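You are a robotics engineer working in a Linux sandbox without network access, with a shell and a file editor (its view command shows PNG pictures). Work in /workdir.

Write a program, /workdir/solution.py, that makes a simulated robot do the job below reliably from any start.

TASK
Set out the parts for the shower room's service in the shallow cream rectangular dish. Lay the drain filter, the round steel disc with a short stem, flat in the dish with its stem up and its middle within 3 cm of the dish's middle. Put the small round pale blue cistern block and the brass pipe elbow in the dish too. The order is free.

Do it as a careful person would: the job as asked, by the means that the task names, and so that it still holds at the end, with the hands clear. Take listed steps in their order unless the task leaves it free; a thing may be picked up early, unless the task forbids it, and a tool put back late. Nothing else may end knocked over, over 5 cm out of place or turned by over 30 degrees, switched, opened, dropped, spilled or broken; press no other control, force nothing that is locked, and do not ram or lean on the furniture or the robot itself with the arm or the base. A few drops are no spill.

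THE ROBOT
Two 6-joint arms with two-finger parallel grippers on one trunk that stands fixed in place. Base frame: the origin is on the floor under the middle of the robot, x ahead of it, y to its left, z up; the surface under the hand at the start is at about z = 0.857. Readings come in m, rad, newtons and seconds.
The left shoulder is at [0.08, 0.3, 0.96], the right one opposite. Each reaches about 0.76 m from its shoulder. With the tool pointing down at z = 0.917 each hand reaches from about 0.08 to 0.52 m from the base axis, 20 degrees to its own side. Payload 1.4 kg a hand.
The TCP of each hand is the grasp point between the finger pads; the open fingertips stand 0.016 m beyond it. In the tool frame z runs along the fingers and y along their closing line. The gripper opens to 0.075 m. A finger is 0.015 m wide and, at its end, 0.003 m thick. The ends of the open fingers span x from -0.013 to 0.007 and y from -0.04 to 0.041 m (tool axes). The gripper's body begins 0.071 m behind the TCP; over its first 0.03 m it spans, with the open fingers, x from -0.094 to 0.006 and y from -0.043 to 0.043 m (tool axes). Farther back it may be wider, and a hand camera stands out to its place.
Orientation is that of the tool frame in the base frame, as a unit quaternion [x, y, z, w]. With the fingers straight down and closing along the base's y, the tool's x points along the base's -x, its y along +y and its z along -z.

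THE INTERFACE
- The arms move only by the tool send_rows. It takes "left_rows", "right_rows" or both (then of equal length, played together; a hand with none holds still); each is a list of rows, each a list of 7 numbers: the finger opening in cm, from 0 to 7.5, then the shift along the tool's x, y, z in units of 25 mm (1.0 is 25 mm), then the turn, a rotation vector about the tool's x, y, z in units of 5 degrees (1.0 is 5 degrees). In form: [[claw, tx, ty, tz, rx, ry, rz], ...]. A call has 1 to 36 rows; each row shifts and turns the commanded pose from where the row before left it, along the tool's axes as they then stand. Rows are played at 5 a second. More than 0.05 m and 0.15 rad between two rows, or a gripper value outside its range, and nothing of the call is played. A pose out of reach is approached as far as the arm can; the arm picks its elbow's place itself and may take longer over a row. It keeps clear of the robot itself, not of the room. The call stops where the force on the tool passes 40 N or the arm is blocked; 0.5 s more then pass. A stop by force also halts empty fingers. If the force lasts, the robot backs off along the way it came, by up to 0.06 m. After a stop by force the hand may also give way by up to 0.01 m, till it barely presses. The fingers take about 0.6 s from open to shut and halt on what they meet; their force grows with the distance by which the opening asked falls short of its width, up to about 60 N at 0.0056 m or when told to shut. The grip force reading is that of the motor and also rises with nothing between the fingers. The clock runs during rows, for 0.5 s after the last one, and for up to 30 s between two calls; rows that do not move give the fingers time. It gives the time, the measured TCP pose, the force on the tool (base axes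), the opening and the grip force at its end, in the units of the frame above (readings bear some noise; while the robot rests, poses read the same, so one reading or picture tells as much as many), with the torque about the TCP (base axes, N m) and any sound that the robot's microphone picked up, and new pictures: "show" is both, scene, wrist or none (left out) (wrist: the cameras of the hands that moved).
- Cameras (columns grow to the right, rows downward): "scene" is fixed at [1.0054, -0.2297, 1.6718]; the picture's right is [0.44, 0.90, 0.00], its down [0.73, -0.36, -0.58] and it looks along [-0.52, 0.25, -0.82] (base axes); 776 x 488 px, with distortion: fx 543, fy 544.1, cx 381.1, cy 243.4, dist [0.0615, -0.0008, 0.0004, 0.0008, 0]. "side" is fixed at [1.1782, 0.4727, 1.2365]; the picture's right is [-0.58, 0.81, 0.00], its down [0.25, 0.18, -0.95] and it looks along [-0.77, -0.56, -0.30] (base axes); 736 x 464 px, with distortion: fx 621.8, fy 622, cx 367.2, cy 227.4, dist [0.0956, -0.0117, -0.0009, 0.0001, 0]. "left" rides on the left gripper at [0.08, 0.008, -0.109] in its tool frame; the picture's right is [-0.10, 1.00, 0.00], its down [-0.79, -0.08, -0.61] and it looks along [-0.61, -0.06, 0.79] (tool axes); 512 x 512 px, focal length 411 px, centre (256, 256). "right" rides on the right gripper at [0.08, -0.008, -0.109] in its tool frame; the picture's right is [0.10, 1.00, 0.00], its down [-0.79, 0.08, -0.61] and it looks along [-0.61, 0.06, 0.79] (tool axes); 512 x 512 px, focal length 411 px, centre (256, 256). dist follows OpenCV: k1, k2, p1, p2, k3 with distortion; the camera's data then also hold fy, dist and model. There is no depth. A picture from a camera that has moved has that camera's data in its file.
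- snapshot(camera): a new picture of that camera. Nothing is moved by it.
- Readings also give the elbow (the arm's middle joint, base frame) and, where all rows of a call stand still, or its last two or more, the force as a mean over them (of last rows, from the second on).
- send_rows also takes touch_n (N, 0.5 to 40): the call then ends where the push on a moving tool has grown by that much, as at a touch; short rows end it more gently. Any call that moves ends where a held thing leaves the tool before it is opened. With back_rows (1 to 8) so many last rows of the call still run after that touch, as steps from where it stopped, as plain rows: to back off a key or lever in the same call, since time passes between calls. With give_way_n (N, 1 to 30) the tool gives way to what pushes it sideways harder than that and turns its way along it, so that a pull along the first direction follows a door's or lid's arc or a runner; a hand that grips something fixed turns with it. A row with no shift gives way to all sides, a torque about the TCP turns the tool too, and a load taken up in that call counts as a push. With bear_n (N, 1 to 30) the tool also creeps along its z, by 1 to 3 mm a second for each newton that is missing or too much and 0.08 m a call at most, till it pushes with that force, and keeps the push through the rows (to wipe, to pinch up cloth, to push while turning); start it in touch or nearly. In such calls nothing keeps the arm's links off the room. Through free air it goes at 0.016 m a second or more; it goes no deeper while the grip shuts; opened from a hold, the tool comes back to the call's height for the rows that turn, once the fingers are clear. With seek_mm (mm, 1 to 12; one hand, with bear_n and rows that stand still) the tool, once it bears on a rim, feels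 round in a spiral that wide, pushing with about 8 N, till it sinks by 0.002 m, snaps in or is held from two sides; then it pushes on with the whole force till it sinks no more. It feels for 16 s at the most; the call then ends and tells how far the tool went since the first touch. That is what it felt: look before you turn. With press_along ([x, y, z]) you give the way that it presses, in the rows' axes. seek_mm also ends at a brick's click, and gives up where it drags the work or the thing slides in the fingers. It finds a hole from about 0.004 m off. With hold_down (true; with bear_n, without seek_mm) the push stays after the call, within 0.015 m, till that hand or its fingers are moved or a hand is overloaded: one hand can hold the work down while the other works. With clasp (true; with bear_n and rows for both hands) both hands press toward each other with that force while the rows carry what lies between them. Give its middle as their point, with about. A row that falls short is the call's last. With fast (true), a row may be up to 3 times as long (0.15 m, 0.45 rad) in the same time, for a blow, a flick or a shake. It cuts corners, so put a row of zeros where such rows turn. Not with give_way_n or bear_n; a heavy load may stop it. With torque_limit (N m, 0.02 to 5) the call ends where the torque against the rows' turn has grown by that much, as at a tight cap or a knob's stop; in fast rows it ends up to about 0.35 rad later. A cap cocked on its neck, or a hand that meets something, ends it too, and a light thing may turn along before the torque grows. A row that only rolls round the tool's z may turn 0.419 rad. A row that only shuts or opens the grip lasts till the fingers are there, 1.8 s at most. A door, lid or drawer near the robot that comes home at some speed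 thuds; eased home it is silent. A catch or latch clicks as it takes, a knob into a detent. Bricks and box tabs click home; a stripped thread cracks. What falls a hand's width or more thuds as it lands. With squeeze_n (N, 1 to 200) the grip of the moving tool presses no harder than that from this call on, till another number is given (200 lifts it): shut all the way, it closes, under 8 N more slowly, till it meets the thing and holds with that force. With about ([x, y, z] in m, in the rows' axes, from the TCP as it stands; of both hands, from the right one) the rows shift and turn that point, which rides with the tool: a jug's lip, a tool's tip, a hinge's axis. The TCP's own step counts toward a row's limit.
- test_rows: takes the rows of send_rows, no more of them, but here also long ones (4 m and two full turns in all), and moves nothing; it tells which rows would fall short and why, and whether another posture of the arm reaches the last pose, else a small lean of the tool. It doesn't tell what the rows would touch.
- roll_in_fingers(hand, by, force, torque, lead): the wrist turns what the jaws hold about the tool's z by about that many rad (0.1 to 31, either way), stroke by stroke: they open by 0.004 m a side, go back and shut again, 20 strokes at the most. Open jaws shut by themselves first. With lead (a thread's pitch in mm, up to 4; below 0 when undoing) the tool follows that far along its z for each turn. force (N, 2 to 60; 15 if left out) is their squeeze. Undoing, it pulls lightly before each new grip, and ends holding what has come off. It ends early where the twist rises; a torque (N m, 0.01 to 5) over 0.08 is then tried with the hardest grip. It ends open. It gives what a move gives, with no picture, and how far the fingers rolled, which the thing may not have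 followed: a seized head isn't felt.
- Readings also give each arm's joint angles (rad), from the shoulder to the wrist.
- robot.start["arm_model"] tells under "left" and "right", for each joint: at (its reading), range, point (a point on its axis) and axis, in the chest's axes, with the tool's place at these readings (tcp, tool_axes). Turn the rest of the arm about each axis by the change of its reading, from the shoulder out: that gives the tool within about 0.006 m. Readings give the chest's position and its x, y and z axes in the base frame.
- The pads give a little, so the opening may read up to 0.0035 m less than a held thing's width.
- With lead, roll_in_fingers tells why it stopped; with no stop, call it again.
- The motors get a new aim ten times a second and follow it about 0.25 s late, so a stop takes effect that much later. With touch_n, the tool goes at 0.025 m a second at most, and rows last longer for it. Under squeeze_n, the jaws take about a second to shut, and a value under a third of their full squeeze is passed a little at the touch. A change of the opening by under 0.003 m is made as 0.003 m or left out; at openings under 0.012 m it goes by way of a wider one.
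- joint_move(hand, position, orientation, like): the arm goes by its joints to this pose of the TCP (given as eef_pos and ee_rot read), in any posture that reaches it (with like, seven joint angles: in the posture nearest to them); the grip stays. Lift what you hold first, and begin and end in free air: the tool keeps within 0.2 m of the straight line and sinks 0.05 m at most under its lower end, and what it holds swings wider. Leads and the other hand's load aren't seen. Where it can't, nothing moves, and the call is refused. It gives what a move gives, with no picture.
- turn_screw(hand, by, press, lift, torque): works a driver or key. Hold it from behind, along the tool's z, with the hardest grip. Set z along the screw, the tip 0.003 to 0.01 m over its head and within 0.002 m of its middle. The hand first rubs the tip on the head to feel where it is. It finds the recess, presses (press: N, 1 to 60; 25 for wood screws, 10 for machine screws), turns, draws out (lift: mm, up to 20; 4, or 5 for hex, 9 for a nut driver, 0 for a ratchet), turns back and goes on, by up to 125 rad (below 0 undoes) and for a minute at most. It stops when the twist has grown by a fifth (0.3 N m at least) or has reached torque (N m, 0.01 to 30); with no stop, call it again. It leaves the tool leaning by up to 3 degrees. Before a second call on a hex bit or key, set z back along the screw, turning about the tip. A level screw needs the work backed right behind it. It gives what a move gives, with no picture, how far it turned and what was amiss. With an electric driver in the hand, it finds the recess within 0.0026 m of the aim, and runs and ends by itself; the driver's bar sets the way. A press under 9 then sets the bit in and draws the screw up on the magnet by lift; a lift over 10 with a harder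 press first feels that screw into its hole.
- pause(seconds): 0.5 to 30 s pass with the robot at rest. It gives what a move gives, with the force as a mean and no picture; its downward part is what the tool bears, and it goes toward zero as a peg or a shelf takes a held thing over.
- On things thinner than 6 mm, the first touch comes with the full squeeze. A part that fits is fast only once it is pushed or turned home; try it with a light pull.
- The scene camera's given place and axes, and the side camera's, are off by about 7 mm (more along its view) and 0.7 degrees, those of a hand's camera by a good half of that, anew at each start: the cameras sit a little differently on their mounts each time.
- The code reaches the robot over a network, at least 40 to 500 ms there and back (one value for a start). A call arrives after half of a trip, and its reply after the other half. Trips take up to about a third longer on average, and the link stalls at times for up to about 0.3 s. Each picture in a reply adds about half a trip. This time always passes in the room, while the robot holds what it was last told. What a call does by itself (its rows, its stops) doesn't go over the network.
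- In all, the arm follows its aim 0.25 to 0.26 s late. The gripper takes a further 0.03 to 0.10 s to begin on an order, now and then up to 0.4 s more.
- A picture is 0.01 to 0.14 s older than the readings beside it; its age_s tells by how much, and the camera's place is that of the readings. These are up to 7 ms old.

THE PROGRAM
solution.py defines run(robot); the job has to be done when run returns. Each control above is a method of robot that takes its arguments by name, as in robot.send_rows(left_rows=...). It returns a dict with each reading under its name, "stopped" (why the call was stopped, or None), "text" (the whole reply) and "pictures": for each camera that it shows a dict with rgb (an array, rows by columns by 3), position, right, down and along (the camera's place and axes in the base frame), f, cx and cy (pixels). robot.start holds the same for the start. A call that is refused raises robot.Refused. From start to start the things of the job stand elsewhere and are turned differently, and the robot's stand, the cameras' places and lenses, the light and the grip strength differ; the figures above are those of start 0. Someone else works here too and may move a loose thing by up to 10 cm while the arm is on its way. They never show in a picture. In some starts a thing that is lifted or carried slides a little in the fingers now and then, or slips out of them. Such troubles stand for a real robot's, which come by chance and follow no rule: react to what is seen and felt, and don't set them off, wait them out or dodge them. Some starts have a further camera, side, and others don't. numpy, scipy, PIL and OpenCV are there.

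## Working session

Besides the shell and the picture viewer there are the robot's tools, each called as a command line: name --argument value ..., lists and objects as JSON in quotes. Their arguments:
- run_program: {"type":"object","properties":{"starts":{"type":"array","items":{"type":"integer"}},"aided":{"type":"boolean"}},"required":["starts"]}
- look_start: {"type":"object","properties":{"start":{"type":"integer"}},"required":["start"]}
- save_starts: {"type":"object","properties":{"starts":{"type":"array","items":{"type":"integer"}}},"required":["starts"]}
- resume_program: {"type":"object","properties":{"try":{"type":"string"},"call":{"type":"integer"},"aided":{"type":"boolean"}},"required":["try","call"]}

Start 0 reads:
clock: 0.0
left_eef_pos: [0.3983, 0.303, 0.8851]
left_ee_rot: [0.0, 1.0, 0.004, 0.003]
left_contact_force: [-0.1, -0.3, 0.2]
left_ft_torque: [0.0, 0.02, -0.01]
left_opening: 0.0749
left_grip_force: 0.0
left_joint angles: [-0.005, 0.466, 0.0, 1.627, 1.042, 1.578, -0.005]
left_elbow: [0.1979, 0.3011, 1.1961]
right_eef_pos: [0.3971, -0.3007, 0.8846]
right_ee_rot: [0.0, 1.0, 0.003, 0.001]
right_contact_force: [0.3, -0.2, -0.6]
right_ft_torque: [-0.01, 0.0, 0.04]
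right_opening: 0.0749
right_grip_force: 0.1
right_joint angles: [-0.005, 0.466, 0.0, 1.628, 1.044, 1.564, -0.005]
right_elbow: [0.1988, -0.3008, 1.1959]
chest position: [0.0001, -0.0001, 0.9601]
chest axes: [[1.0, 0.0, 0.0], [0.0, 1.0, 0.0], [0.0, 0.0, 1.0]]
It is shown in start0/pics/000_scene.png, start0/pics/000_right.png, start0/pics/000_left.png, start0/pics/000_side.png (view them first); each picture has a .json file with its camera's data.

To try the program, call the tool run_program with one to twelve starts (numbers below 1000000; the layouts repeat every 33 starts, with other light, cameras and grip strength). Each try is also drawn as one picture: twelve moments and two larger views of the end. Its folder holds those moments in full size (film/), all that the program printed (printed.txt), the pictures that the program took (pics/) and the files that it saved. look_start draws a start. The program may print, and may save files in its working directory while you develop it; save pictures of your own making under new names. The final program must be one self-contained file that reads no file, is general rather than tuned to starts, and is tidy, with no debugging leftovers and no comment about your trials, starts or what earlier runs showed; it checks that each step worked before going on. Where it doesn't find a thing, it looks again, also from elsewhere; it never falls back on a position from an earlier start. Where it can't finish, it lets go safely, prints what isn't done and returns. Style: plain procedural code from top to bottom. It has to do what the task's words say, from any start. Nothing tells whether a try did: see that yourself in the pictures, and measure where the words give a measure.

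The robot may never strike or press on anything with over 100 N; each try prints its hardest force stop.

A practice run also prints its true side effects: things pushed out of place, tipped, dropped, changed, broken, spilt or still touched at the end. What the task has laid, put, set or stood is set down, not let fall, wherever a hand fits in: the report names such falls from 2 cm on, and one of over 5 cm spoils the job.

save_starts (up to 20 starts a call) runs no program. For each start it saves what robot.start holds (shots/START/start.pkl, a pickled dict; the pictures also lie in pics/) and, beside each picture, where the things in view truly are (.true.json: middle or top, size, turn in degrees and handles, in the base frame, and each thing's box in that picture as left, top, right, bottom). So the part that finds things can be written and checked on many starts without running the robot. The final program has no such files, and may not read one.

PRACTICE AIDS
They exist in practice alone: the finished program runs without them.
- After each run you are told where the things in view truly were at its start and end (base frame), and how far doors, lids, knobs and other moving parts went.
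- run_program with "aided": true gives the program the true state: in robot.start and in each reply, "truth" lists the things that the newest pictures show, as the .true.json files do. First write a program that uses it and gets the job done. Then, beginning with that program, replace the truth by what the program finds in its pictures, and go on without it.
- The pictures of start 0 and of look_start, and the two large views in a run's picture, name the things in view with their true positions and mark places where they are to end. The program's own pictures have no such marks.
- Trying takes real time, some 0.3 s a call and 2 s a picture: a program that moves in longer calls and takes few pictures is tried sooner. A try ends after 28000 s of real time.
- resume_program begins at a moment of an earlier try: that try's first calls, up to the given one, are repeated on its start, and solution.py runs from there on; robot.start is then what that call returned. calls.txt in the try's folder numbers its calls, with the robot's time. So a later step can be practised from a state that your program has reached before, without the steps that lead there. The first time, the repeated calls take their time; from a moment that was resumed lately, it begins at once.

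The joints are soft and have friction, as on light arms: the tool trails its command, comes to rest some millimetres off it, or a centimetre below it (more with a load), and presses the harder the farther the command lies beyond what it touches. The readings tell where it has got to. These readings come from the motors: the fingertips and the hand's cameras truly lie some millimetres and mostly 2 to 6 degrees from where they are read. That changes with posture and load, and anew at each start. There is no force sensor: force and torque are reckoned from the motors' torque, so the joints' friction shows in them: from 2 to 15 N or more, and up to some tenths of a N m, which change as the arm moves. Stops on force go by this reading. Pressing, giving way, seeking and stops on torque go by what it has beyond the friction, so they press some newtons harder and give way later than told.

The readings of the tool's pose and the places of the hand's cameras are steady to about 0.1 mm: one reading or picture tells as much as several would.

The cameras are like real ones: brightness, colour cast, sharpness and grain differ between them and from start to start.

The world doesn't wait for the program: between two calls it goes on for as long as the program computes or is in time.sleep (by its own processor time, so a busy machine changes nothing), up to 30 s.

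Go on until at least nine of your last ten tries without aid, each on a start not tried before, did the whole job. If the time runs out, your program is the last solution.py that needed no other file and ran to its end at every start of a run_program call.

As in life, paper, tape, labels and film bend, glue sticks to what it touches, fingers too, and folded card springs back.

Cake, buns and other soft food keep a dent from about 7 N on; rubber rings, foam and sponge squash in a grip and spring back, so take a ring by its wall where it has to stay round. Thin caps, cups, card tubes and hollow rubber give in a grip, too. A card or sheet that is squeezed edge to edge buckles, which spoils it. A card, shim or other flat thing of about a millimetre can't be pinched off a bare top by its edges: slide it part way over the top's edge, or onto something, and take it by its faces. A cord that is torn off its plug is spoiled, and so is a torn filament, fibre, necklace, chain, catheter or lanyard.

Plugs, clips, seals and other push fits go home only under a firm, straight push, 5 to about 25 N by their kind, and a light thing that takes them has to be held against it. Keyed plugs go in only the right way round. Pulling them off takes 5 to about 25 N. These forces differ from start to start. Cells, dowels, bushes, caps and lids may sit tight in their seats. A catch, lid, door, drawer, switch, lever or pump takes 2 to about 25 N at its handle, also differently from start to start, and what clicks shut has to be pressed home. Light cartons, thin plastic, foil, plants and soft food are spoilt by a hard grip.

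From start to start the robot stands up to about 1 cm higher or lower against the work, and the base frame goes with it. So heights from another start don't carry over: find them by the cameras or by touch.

```bash
cd /workdir && ls -laR . | head -50 && for f in start0/pics/*.json; do echo $f; cat $f; echo; done; nproc; python3 -V; python3 -c "import cv2,scipy,numpy;print(cv2.__version__,scipy.__version__,numpy.__version__)"; pip list 2>/dev/null
```

```text
.:
total 16
drwxr-xr-x  4 agent agent 4096 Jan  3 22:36 .
drwxr-xr-x 22 root  root  4096 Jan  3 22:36 ..
drwxr-xr-x  2 agent agent 4096 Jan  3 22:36 pics
drwxr-xr-x  3 agent agent 4096 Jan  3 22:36 start0

./pics:
total 8
drwxr-xr-x 2 agent agent 4096 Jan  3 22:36 .
drwxr-xr-x 4 agent agent 4096 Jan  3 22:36 ..

./start0:
total 12
drwxr-xr-x 3 agent agent 4096 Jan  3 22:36 .
drwxr-xr-x 4 agent agent 4096 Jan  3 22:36 ..
drwxr-xr-x 2 agent agent 4096 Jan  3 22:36 pics

./start0/pics:
total 1584
drwxr-xr-x 2 agent agent   4096 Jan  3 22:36 .
drwxr-xr-x 3 agent agent   4096 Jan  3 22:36 ..
-rw-r--r-- 1 agent agent    199 Jan  1  1970 000_left.json
-rw-r--r-- 1 agent agent 264666 Jan  1  1970 000_left.png
-rw-r--r-- 1 agent agent    199 Jan  1  1970 000_right.json
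-rw-r--r-- 1 agent agent 330304 Jan  1  1970 000_right.png
-rw-r--r-- 1 agent agent    276 Jan  1  1970 000_scene.json
-rw-r--r-- 1 agent agent 490854 Jan  1  1970 000_scene.png
-rw-r--r-- 1 agent agent    277 Jan  1  1970 000_side.json
-rw-r--r-- 1 agent agent 505708 Jan  1  1970 000_side.png
start0/pics/000_left.json
{"position": [0.3176, 0.3102, 0.9938], "right": [0.0958, 0.9954, 0.0059], "down": [0.7834, -0.0791, 0.6165], "along": [0.6141, -0.0545, -0.7874], "f": 410.7, "cx": 256.0, "cy": 256.0, "age_s": 0.036}
start0/pics/000_right.json
{"position": [0.3157, -0.3103, 0.9947], "right": [-0.0987, 0.9951, 0.0042], "down": [0.7861, 0.0753, 0.6135], "along": [0.6102, 0.0639, -0.7897], "f": 410.7, "cx": 256.0, "cy": 256.0, "age_s": 0.051}
start0/pics/000_scene.json
{"position": [1.0054, -0.2297, 1.6718], "right": [0.4356, 0.9001, 0.0], "down": [0.7338, -0.3551, -0.5791], "along": [-0.5213, 0.2523, -0.8152], "f": 543.0, "cx": 381.1, "cy": 243.4, "fy": 544.1, "dist": [0.0615, -0.0008, 0.0004, 0.0008, 0], "model": "radial", "age_s": 0.046}
start0/pics/000_side.json
{"position": [1.1782, 0.4727, 1.2365], "right": [-0.5828, 0.8126, 0.0], "down": [0.2452, 0.1759, -0.9534], "along": [-0.7748, -0.5556, -0.3018], "f": 621.8, "cx": 367.2, "cy": 227.4, "fy": 622.0, "dist": [0.0956, -0.0117, -0.0009, 0.0001, 0], "model": "radial", "age_s": 0.026}
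2
Python 3.13.15
4.12.0 1.16.1 2.3.5
```

View /workdir/start0/pics/000_scene.png

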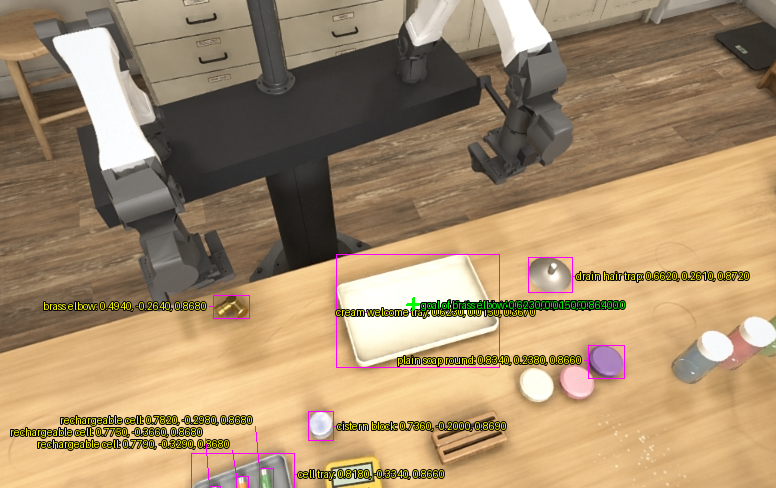

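View /workdir/start0/pics/000_right.png

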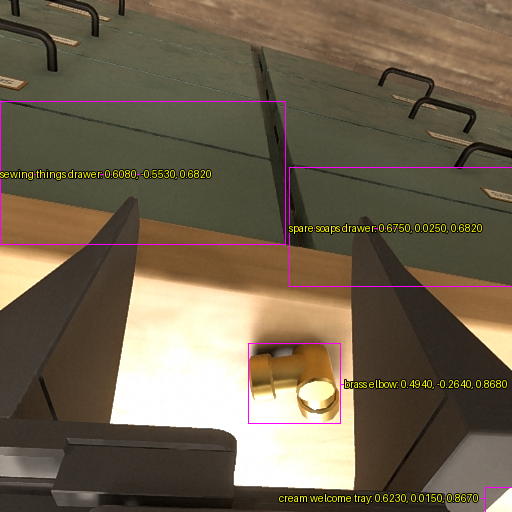

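View /workdir/start0/pics/000_left.png

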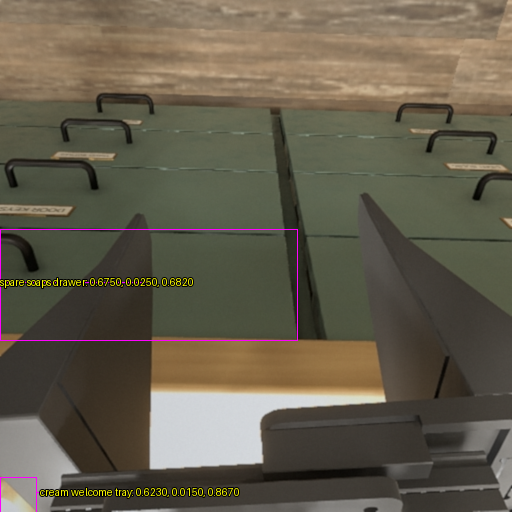

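View /workdir/start0/pics/000_side.png

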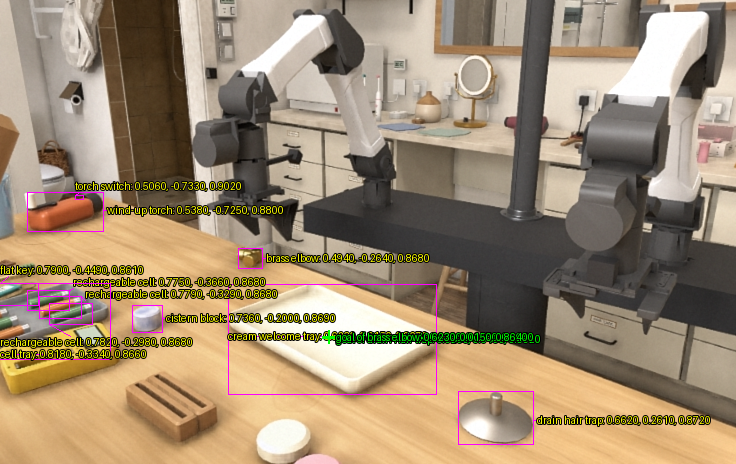

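save_starts --starts '[0,1,2,3,4,5,6,7,8,9,10,11,12,13,14,15,16,17,18,19]'

```text
shots/0: start.pkl, pics/000_scene.true.json, pics/000_right.true.json, pics/000_left.true.json, pics/000_side.true.json
shots/1: start.pkl, pics/000_scene.true.json, pics/000_right.true.json, pics/000_left.true.json, pics/000_side.true.json
shots/2: start.pkl, pics/000_scene.true.json, pics/000_right.true.json, pics/000_left.true.json, pics/000_side.true.json
shots/3: start.pkl, pics/000_scene.true.json, pics/000_right.true.json, pics/000_left.true.json, pics/000_side.true.json
shots/4: start.pkl, pics/000_scene.true.json, pics/000_right.true.json, pics/000_left.true.json, pics/000_side.true.json
shots/5: start.pkl, pics/000_scene.true.json, pics/000_right.true.json, pics/000_left.true.json, pics/000_side.true.json
shots/6: start.pkl, pics/000_scene.true.json, pics/000_right.true.json, pics/000_left.true.json, pics/000_side.true.json
shots/7: start.pkl, pics/000_scene.true.json, pics/000_right.true.json, pics/000_left.true.json, pics/000_side.true.json
shots/8: start.pkl, pics/000_scene.true.json, pics/000_right.true.json, pics/000_left.true.json, pics/000_side.true.json
shots/9: start.pkl, pics/000_scene.true.json, pics/000_right.true.json, pics/000_left.true.json, pics/000_side.true.json
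shots/10: start.pkl, pics/000_scene.true.json, pics/000_right.true.json, pics/000_left.true.json, pics/000_side.true.json
shots/11: start.pkl, pics/000_scene.true.json, pics/000_right.true.json, pics/000_left.true.json, pics/000_side.true.json
shots/12: start.pkl, pics/000_scene.true.json, pics/000_right.true.json, pics/000_left.true.json, pics/000_side.true.json
shots/13: start.pkl, pics/000_scene.true.json, pics/000_right.true.json, pics/000_left.true.json, pics/000_side.true.json
shots/14: start.pkl, pics/000_scene.true.json, pics/000_right.true.json, pics/000_left.true.json, pics/000_side.true.json
shots/15: start.pkl, pics/000_scene.true.json, pics/000_right.true.json, pics/000_left.true.json, pics/000_side.true.json
shots/16: start.pkl, pics/000_scene.true.json, pics/000_right.true.json, pics/000_left.true.json, pics/000_side.true.json
shots/17: start.pkl, pics/000_scene.true.json, pics/000_right.true.json, pics/000_left.true.json, pics/000_side.true.json
shots/18: start.pkl, pics/000_scene.true.json, pics/000_right.true.json, pics/000_left.true.json, pics/000_side.true.json
shots/19: start.pkl, pics/000_scene.true.json, pics/000_right.true.json, pics/000_left.true.json, pics/000_side.true.json
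```

```bash
cd /workdir && ls shots/0 shots/0/pics && cat shots/0/pics/000_scene.true.json && python3 -c "
import pickle
d=pickle.load(open('shots/0/start.pkl','rb'))
for k,v in d.items():
    if k=='pictures':
        for c,p in v.items(): print(c,{a:(b if a!='rgb' else b.shape) for a,b in p.items()})
    else: print(k,repr(v))
"
```

```text
shots/0:
pics
start.pkl

shots/0/pics:
000_left.json
000_left.png
000_left.true.json
000_right.json
000_right.png
000_right.true.json
000_scene.json
000_scene.png
000_scene.true.json
000_side.json
000_side.png
000_side.true.json
{"time_s": 0.0, "things": [{"name": "drain hair trap", "centre": [0.662, 0.261, 0.872], "size": [0.074, 0.074, 0.03], "yaw": -14.0, "tilt": 0, "foot_top_z": [0.857, 0.887], "box": [528, 257, 572, 292]}, {"name": "cream welcome tray", "top": [0.623, 0.015, 0.862], "size": [0.224, 0.134], "yaw": 81.0}, {"name": "cistern block", "centre": [0.736, -0.2, 0.869], "size": [0.034, 0.034, 0.024], "yaw": -92.0, "tilt": 0, "foot_top_z": [0.857, 0.881], "box": [308, 411, 333, 440]}, {"name": "cream welcome tray", "centre": [0.623, 0.015, 0.867], "size": [0.24, 0.15, 0.02], "yaw": 81.0, "tilt": 0, "foot_top_z": [0.857, 0.877], "box": [336, 254, 499, 367]}, {"name": "brass elbow", "centre": [0.494, -0.264, 0.868], "size": [0.052, 0.049, 0.025], "yaw": 107.0, "tilt": 0, "foot_top_z": [0.856, 0.881], "box": [213, 295, 249, 318]}, {"name": "rechargeable cell", "centre": [0.779, -0.329, 0.868], "size": [0.014, 0.049, 0.014], "yaw": -99.0, "tilt": 15, "foot_top_z": [0.86, 0.877], "box": [236, 476, 248, 490]}, {"name": "rechargeable cell", "centre": [0.775, -0.366, 0.868], "size": [0.014, 0.049, 0.014], "yaw": -100.0, "tilt": 15, "foot_top_z": [0.86, 0.877], "box": [209, 486, 220, 490]}, {"name": "rechargeable cell", "centre":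 [0.782, -0.298, 0.868], "size": [0.014, 0.049, 0.014], "yaw": -98.0, "tilt": 15, "foot_top_z": [0.86, 0.877], "box": [259, 468, 273, 489]}, {"name": "sewing things drawer", "centre": [0.608, -0.553, 0.682], "handles": [[0.422, -0.531, 0.697]], "moves": "slides", "axis": [-0.99, 0.12, 0.0], "now": 0.0, "shut_open": [0.0, 0.304]}, {"name": "cell tray", "centre": [0.818, -0.334, 0.866], "size": [0.13, 0.155, 0.018], "yaw": -97.0, "tilt": 0, "foot_top_z": [0.857, 0.875], "box": [191, 453, 294, 490]}, {"name": "flat key", "centre": [0.79, -0.449, 0.861], "size": [0.053, 0.068, 0.007], "yaw": 103.0, "tilt": 0, "foot_top_z": [0.857, 0.864]}, {"name": "plain soap round", "centre": [0.834, 0.238, 0.866], "size": [0.05, 0.05, 0.018], "yaw": 83.0, "tilt": 0, "foot_top_z": [0.857, 0.875], "box": [588, 345, 624, 378]}, {"name": "spare soaps drawer", "centre": [0.675, 0.025, 0.682], "handles": [[0.489, 0.047, 0.697]], "moves": "slides", "axis": [-0.99, 0.12, 0.0], "now": 0.0, "shut_open": [0.0, 0.304]}, {"name": "torch switch", "centre": [0.506, -0.733, 0.902], "handles": [[0.506, -0.733, 0.904]], "moves": "slides", "axis": [0.0, 0.0, -1.0], "now": -0.0, "shut_open": [0.0, 0.003]}, {"name": "wind-up torch", "centre": [0.538, -0.725, 0.88], "size": [0.052, 0.145, 0.045], "yaw": -77.0, "tilt": 0, "foot_top_z": [0.857, 0.902]}]}stopped None
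text 'clock: 0.0\nleft_eef_pos: [0.3983, 0.303, 0.8851]\nleft_ee_rot: [0.0, 1.0, 0.004, 0.003]\nleft_contact_force: [-0.1, -0.3, 0.2]\nleft_ft_torque: [0.0, 0.02, -0.01]\nleft_opening: 0.0749\nleft_grip_force: 0.0\nleft_joint angles: [-0.005, 0.466, 0.0, 1.627, 1.042, 1.578, -0.005]\nleft_elbow: [0.1979, 0.3011, 1.1961]\nright_eef_pos: [0.3971, -0.3007, 0.8846]\nright_ee_rot: [0.0, 1.0, 0.003, 0.001]\nright_contact_force: [0.3, -0.2, -0.6]\nright_ft_torque: [-0.01, 0.0, 0.04]\nright_opening: 0.0749\nright_grip_force: 0.1\nright_joint angles: [-0.005, 0.466, 0.0, 1.628, 1.044, 1.564, -0.005]\nright_elbow: [0.1988, -0.3008, 1.1959]\nchest position: [0.0001, -0.0001, 0.9601]\nchest axes: [[1.0, 0.0, 0.0], [0.0, 1.0, 0.0], [0.0, 0.0, 1.0]]'
clock 0.0
left_eef_pos [0.3983, 0.303, 0.8851]
left_ee_rot [0.0, 1.0, 0.004, 0.003]
left_contact_force [-0.1, -0.3, 0.2]
left_ft_torque [0.0, 0.02, -0.01]
left_opening 0.0749
left_grip_force 0.0
left_joint angles [-0.005, 0.466, 0.0, 1.627, 1.042, 1.578, -0.005]
left_elbow [0.1979, 0.3011, 1.1961]
right_eef_pos [0.3971, -0.3007, 0.8846]
right_ee_rot [0.0, 1.0, 0.003, 0.001]
right_contact_force [0.3, -0.2, -0.6]
right_ft_torque [-0.01, 0.0, 0.04]
right_opening 0.0749
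right_grip_force 0.1
right_joint angles [-0.005, 0.466, 0.0, 1.628, 1.044, 1.564, -0.005]
right_elbow [0.1988, -0.3008, 1.1959]
chest position [0.0001, -0.0001, 0.9601]
chest axes [[1.0, 0.0, 0.0], [0.0, 1.0, 0.0], [0.0, 0.0, 1.0]]
scene {'position': array([ 1.0054, -0.2297,  1.6718]), 'right': array([0.4356, 0.9001, 0.    ]), 'down': array([ 0.7338, -0.3551, -0.5791]), 'along': array([-0.5213,  0.2523, -0.8152]), 'f': 543.0, 'cx': 381.1, 'cy': 243.4, 'fy': 544.1, 'dist': array([ 0.0615, -0.0008,  0.0004,  0.0008,  0.    ]), 'model': 'radial', 'age_s': 0.046, 'rgb': (488, 776, 3)}
right {'position': array([ 0.3157, -0.3103,  0.9947]), 'right': array([-0.0987,  0.9951,  0.0042]), 'down': array([0.7861, 0.0753, 0.6135]), 'along': array([ 0.6102,  0.0639, -0.7897]), 'f': 410.7, 'cx': 256.0, 'cy': 256.0, 'age_s': 0.051, 'rgb': (512, 512, 3)}
left {'position': array([0.3176, 0.3102, 0.9938]), 'right': array([0.0958, 0.9954, 0.0059]), 'down': array([ 0.7834, -0.0791,  0.6165]), 'along': array([ 0.6141, -0.0545, -0.7874]), 'f': 410.7, 'cx': 256.0, 'cy': 256.0, 'age_s': 0.036, 'rgb': (512, 512, 3)}
side {'position': array([1.1782, 0.4727, 1.2365]), 'right': array([-0.5828,  0.8126,  0.    ]), 'down': array([ 0.2452,  0.1759, -0.9534]), 'along': array([-0.7748, -0.5556, -0.3018]), 'f': 621.8, 'cx': 367.2, 'cy': 227.4, 'fy': 622.0, 'dist': array([ 0.0956, -0.0117, -0.0009,  0.0001,  0.    ]), 'model': 'radial', 'age_s': 0.026, 'rgb': (464, 736, 3)}
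arm_model {'left': {'at': [-0.00524, 0.4653, 0.0, 1.62752, 1.04283, 1.57795, -0.00489], 'range': [[-2.58309, 3.01942], [-1.53589, 2.05949], [0.0, 0.0], [0.03491, 3.05433], [-1.53589, 1.53589], [0.03491, 3.10669], [-2.05949, 2.05949]], 'point': [[0.06, 0.3, -0.0409], [0.08, 0.3001, 0.0], [0.08, 0.3001, 0.0], [0.1985, 0.3007, 0.2359], [0.4407, 0.302, 0.1658], [0.4807, 0.3022, 0.092], [0.4414, 0.3023, 0.0565]], 'axis': [[0.0, 0.0, -1.0], [-0.0053, 1.0, 0.0], [0.0, 0.0, 0.0], [-0.0053, 1.0, 0.0], [-0.0053, 1.0, 0.0], [1.0, 0.0053, 0.006], [-0.0059, -0.0073, 1.0]], 'slides': [False, False, False, False, False, False, False], 'tcp': [0.3982, 0.3032, -0.0748], 'tool_axes': [[-1.0, -0.0004, -0.0059], [-0.0005, 1.0, 0.0073], [0.0059, 0.0073, -1.0]]}, 'right': {'at': [-0.00471, 0.46653, 0.0, 1.62909, 1.04458, 1.56434, -0.00489], 'range': [[-2.58309, 3.01942], [-1.53589, 2.05949], [0.0, 0.0], [0.03491, 3.05433], [-1.53589, 1.53589], [0.03491, 3.10669], [-2.05949, 2.05949]], 'point': [[0.06, -0.3, -0.0409], [0.08, -0.3001, 0.0], [0.08, -0.3001, 0.0], [0.1987, -0.3006, 0.2358], [0.4408, -0.3018, 0.165], [0.4804, -0.302, 0.091], [0.441, -0.3016, 0.0557]], 'axis': [[0.0, 0.0, 1.0], [0.0047, 1.0, 0.0], [0.0, 0.0, 0.0], [0.0047, 1.0, 0.0], [0.0047, 1.0, 0.0], [-1.0, 0.0047, -0.0015], [0.0015, 0.0064, -1.0]], 'slides': [False, False, False, False, False, False, False], 'tcp': [0.3972, -0.3007, -0.0754], 'tool_axes': [[-1.0, -0.0002, -0.0015], [-0.0002, 1.0, 0.0064], [0.0015, 0.0064, -1.0]]}}
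```

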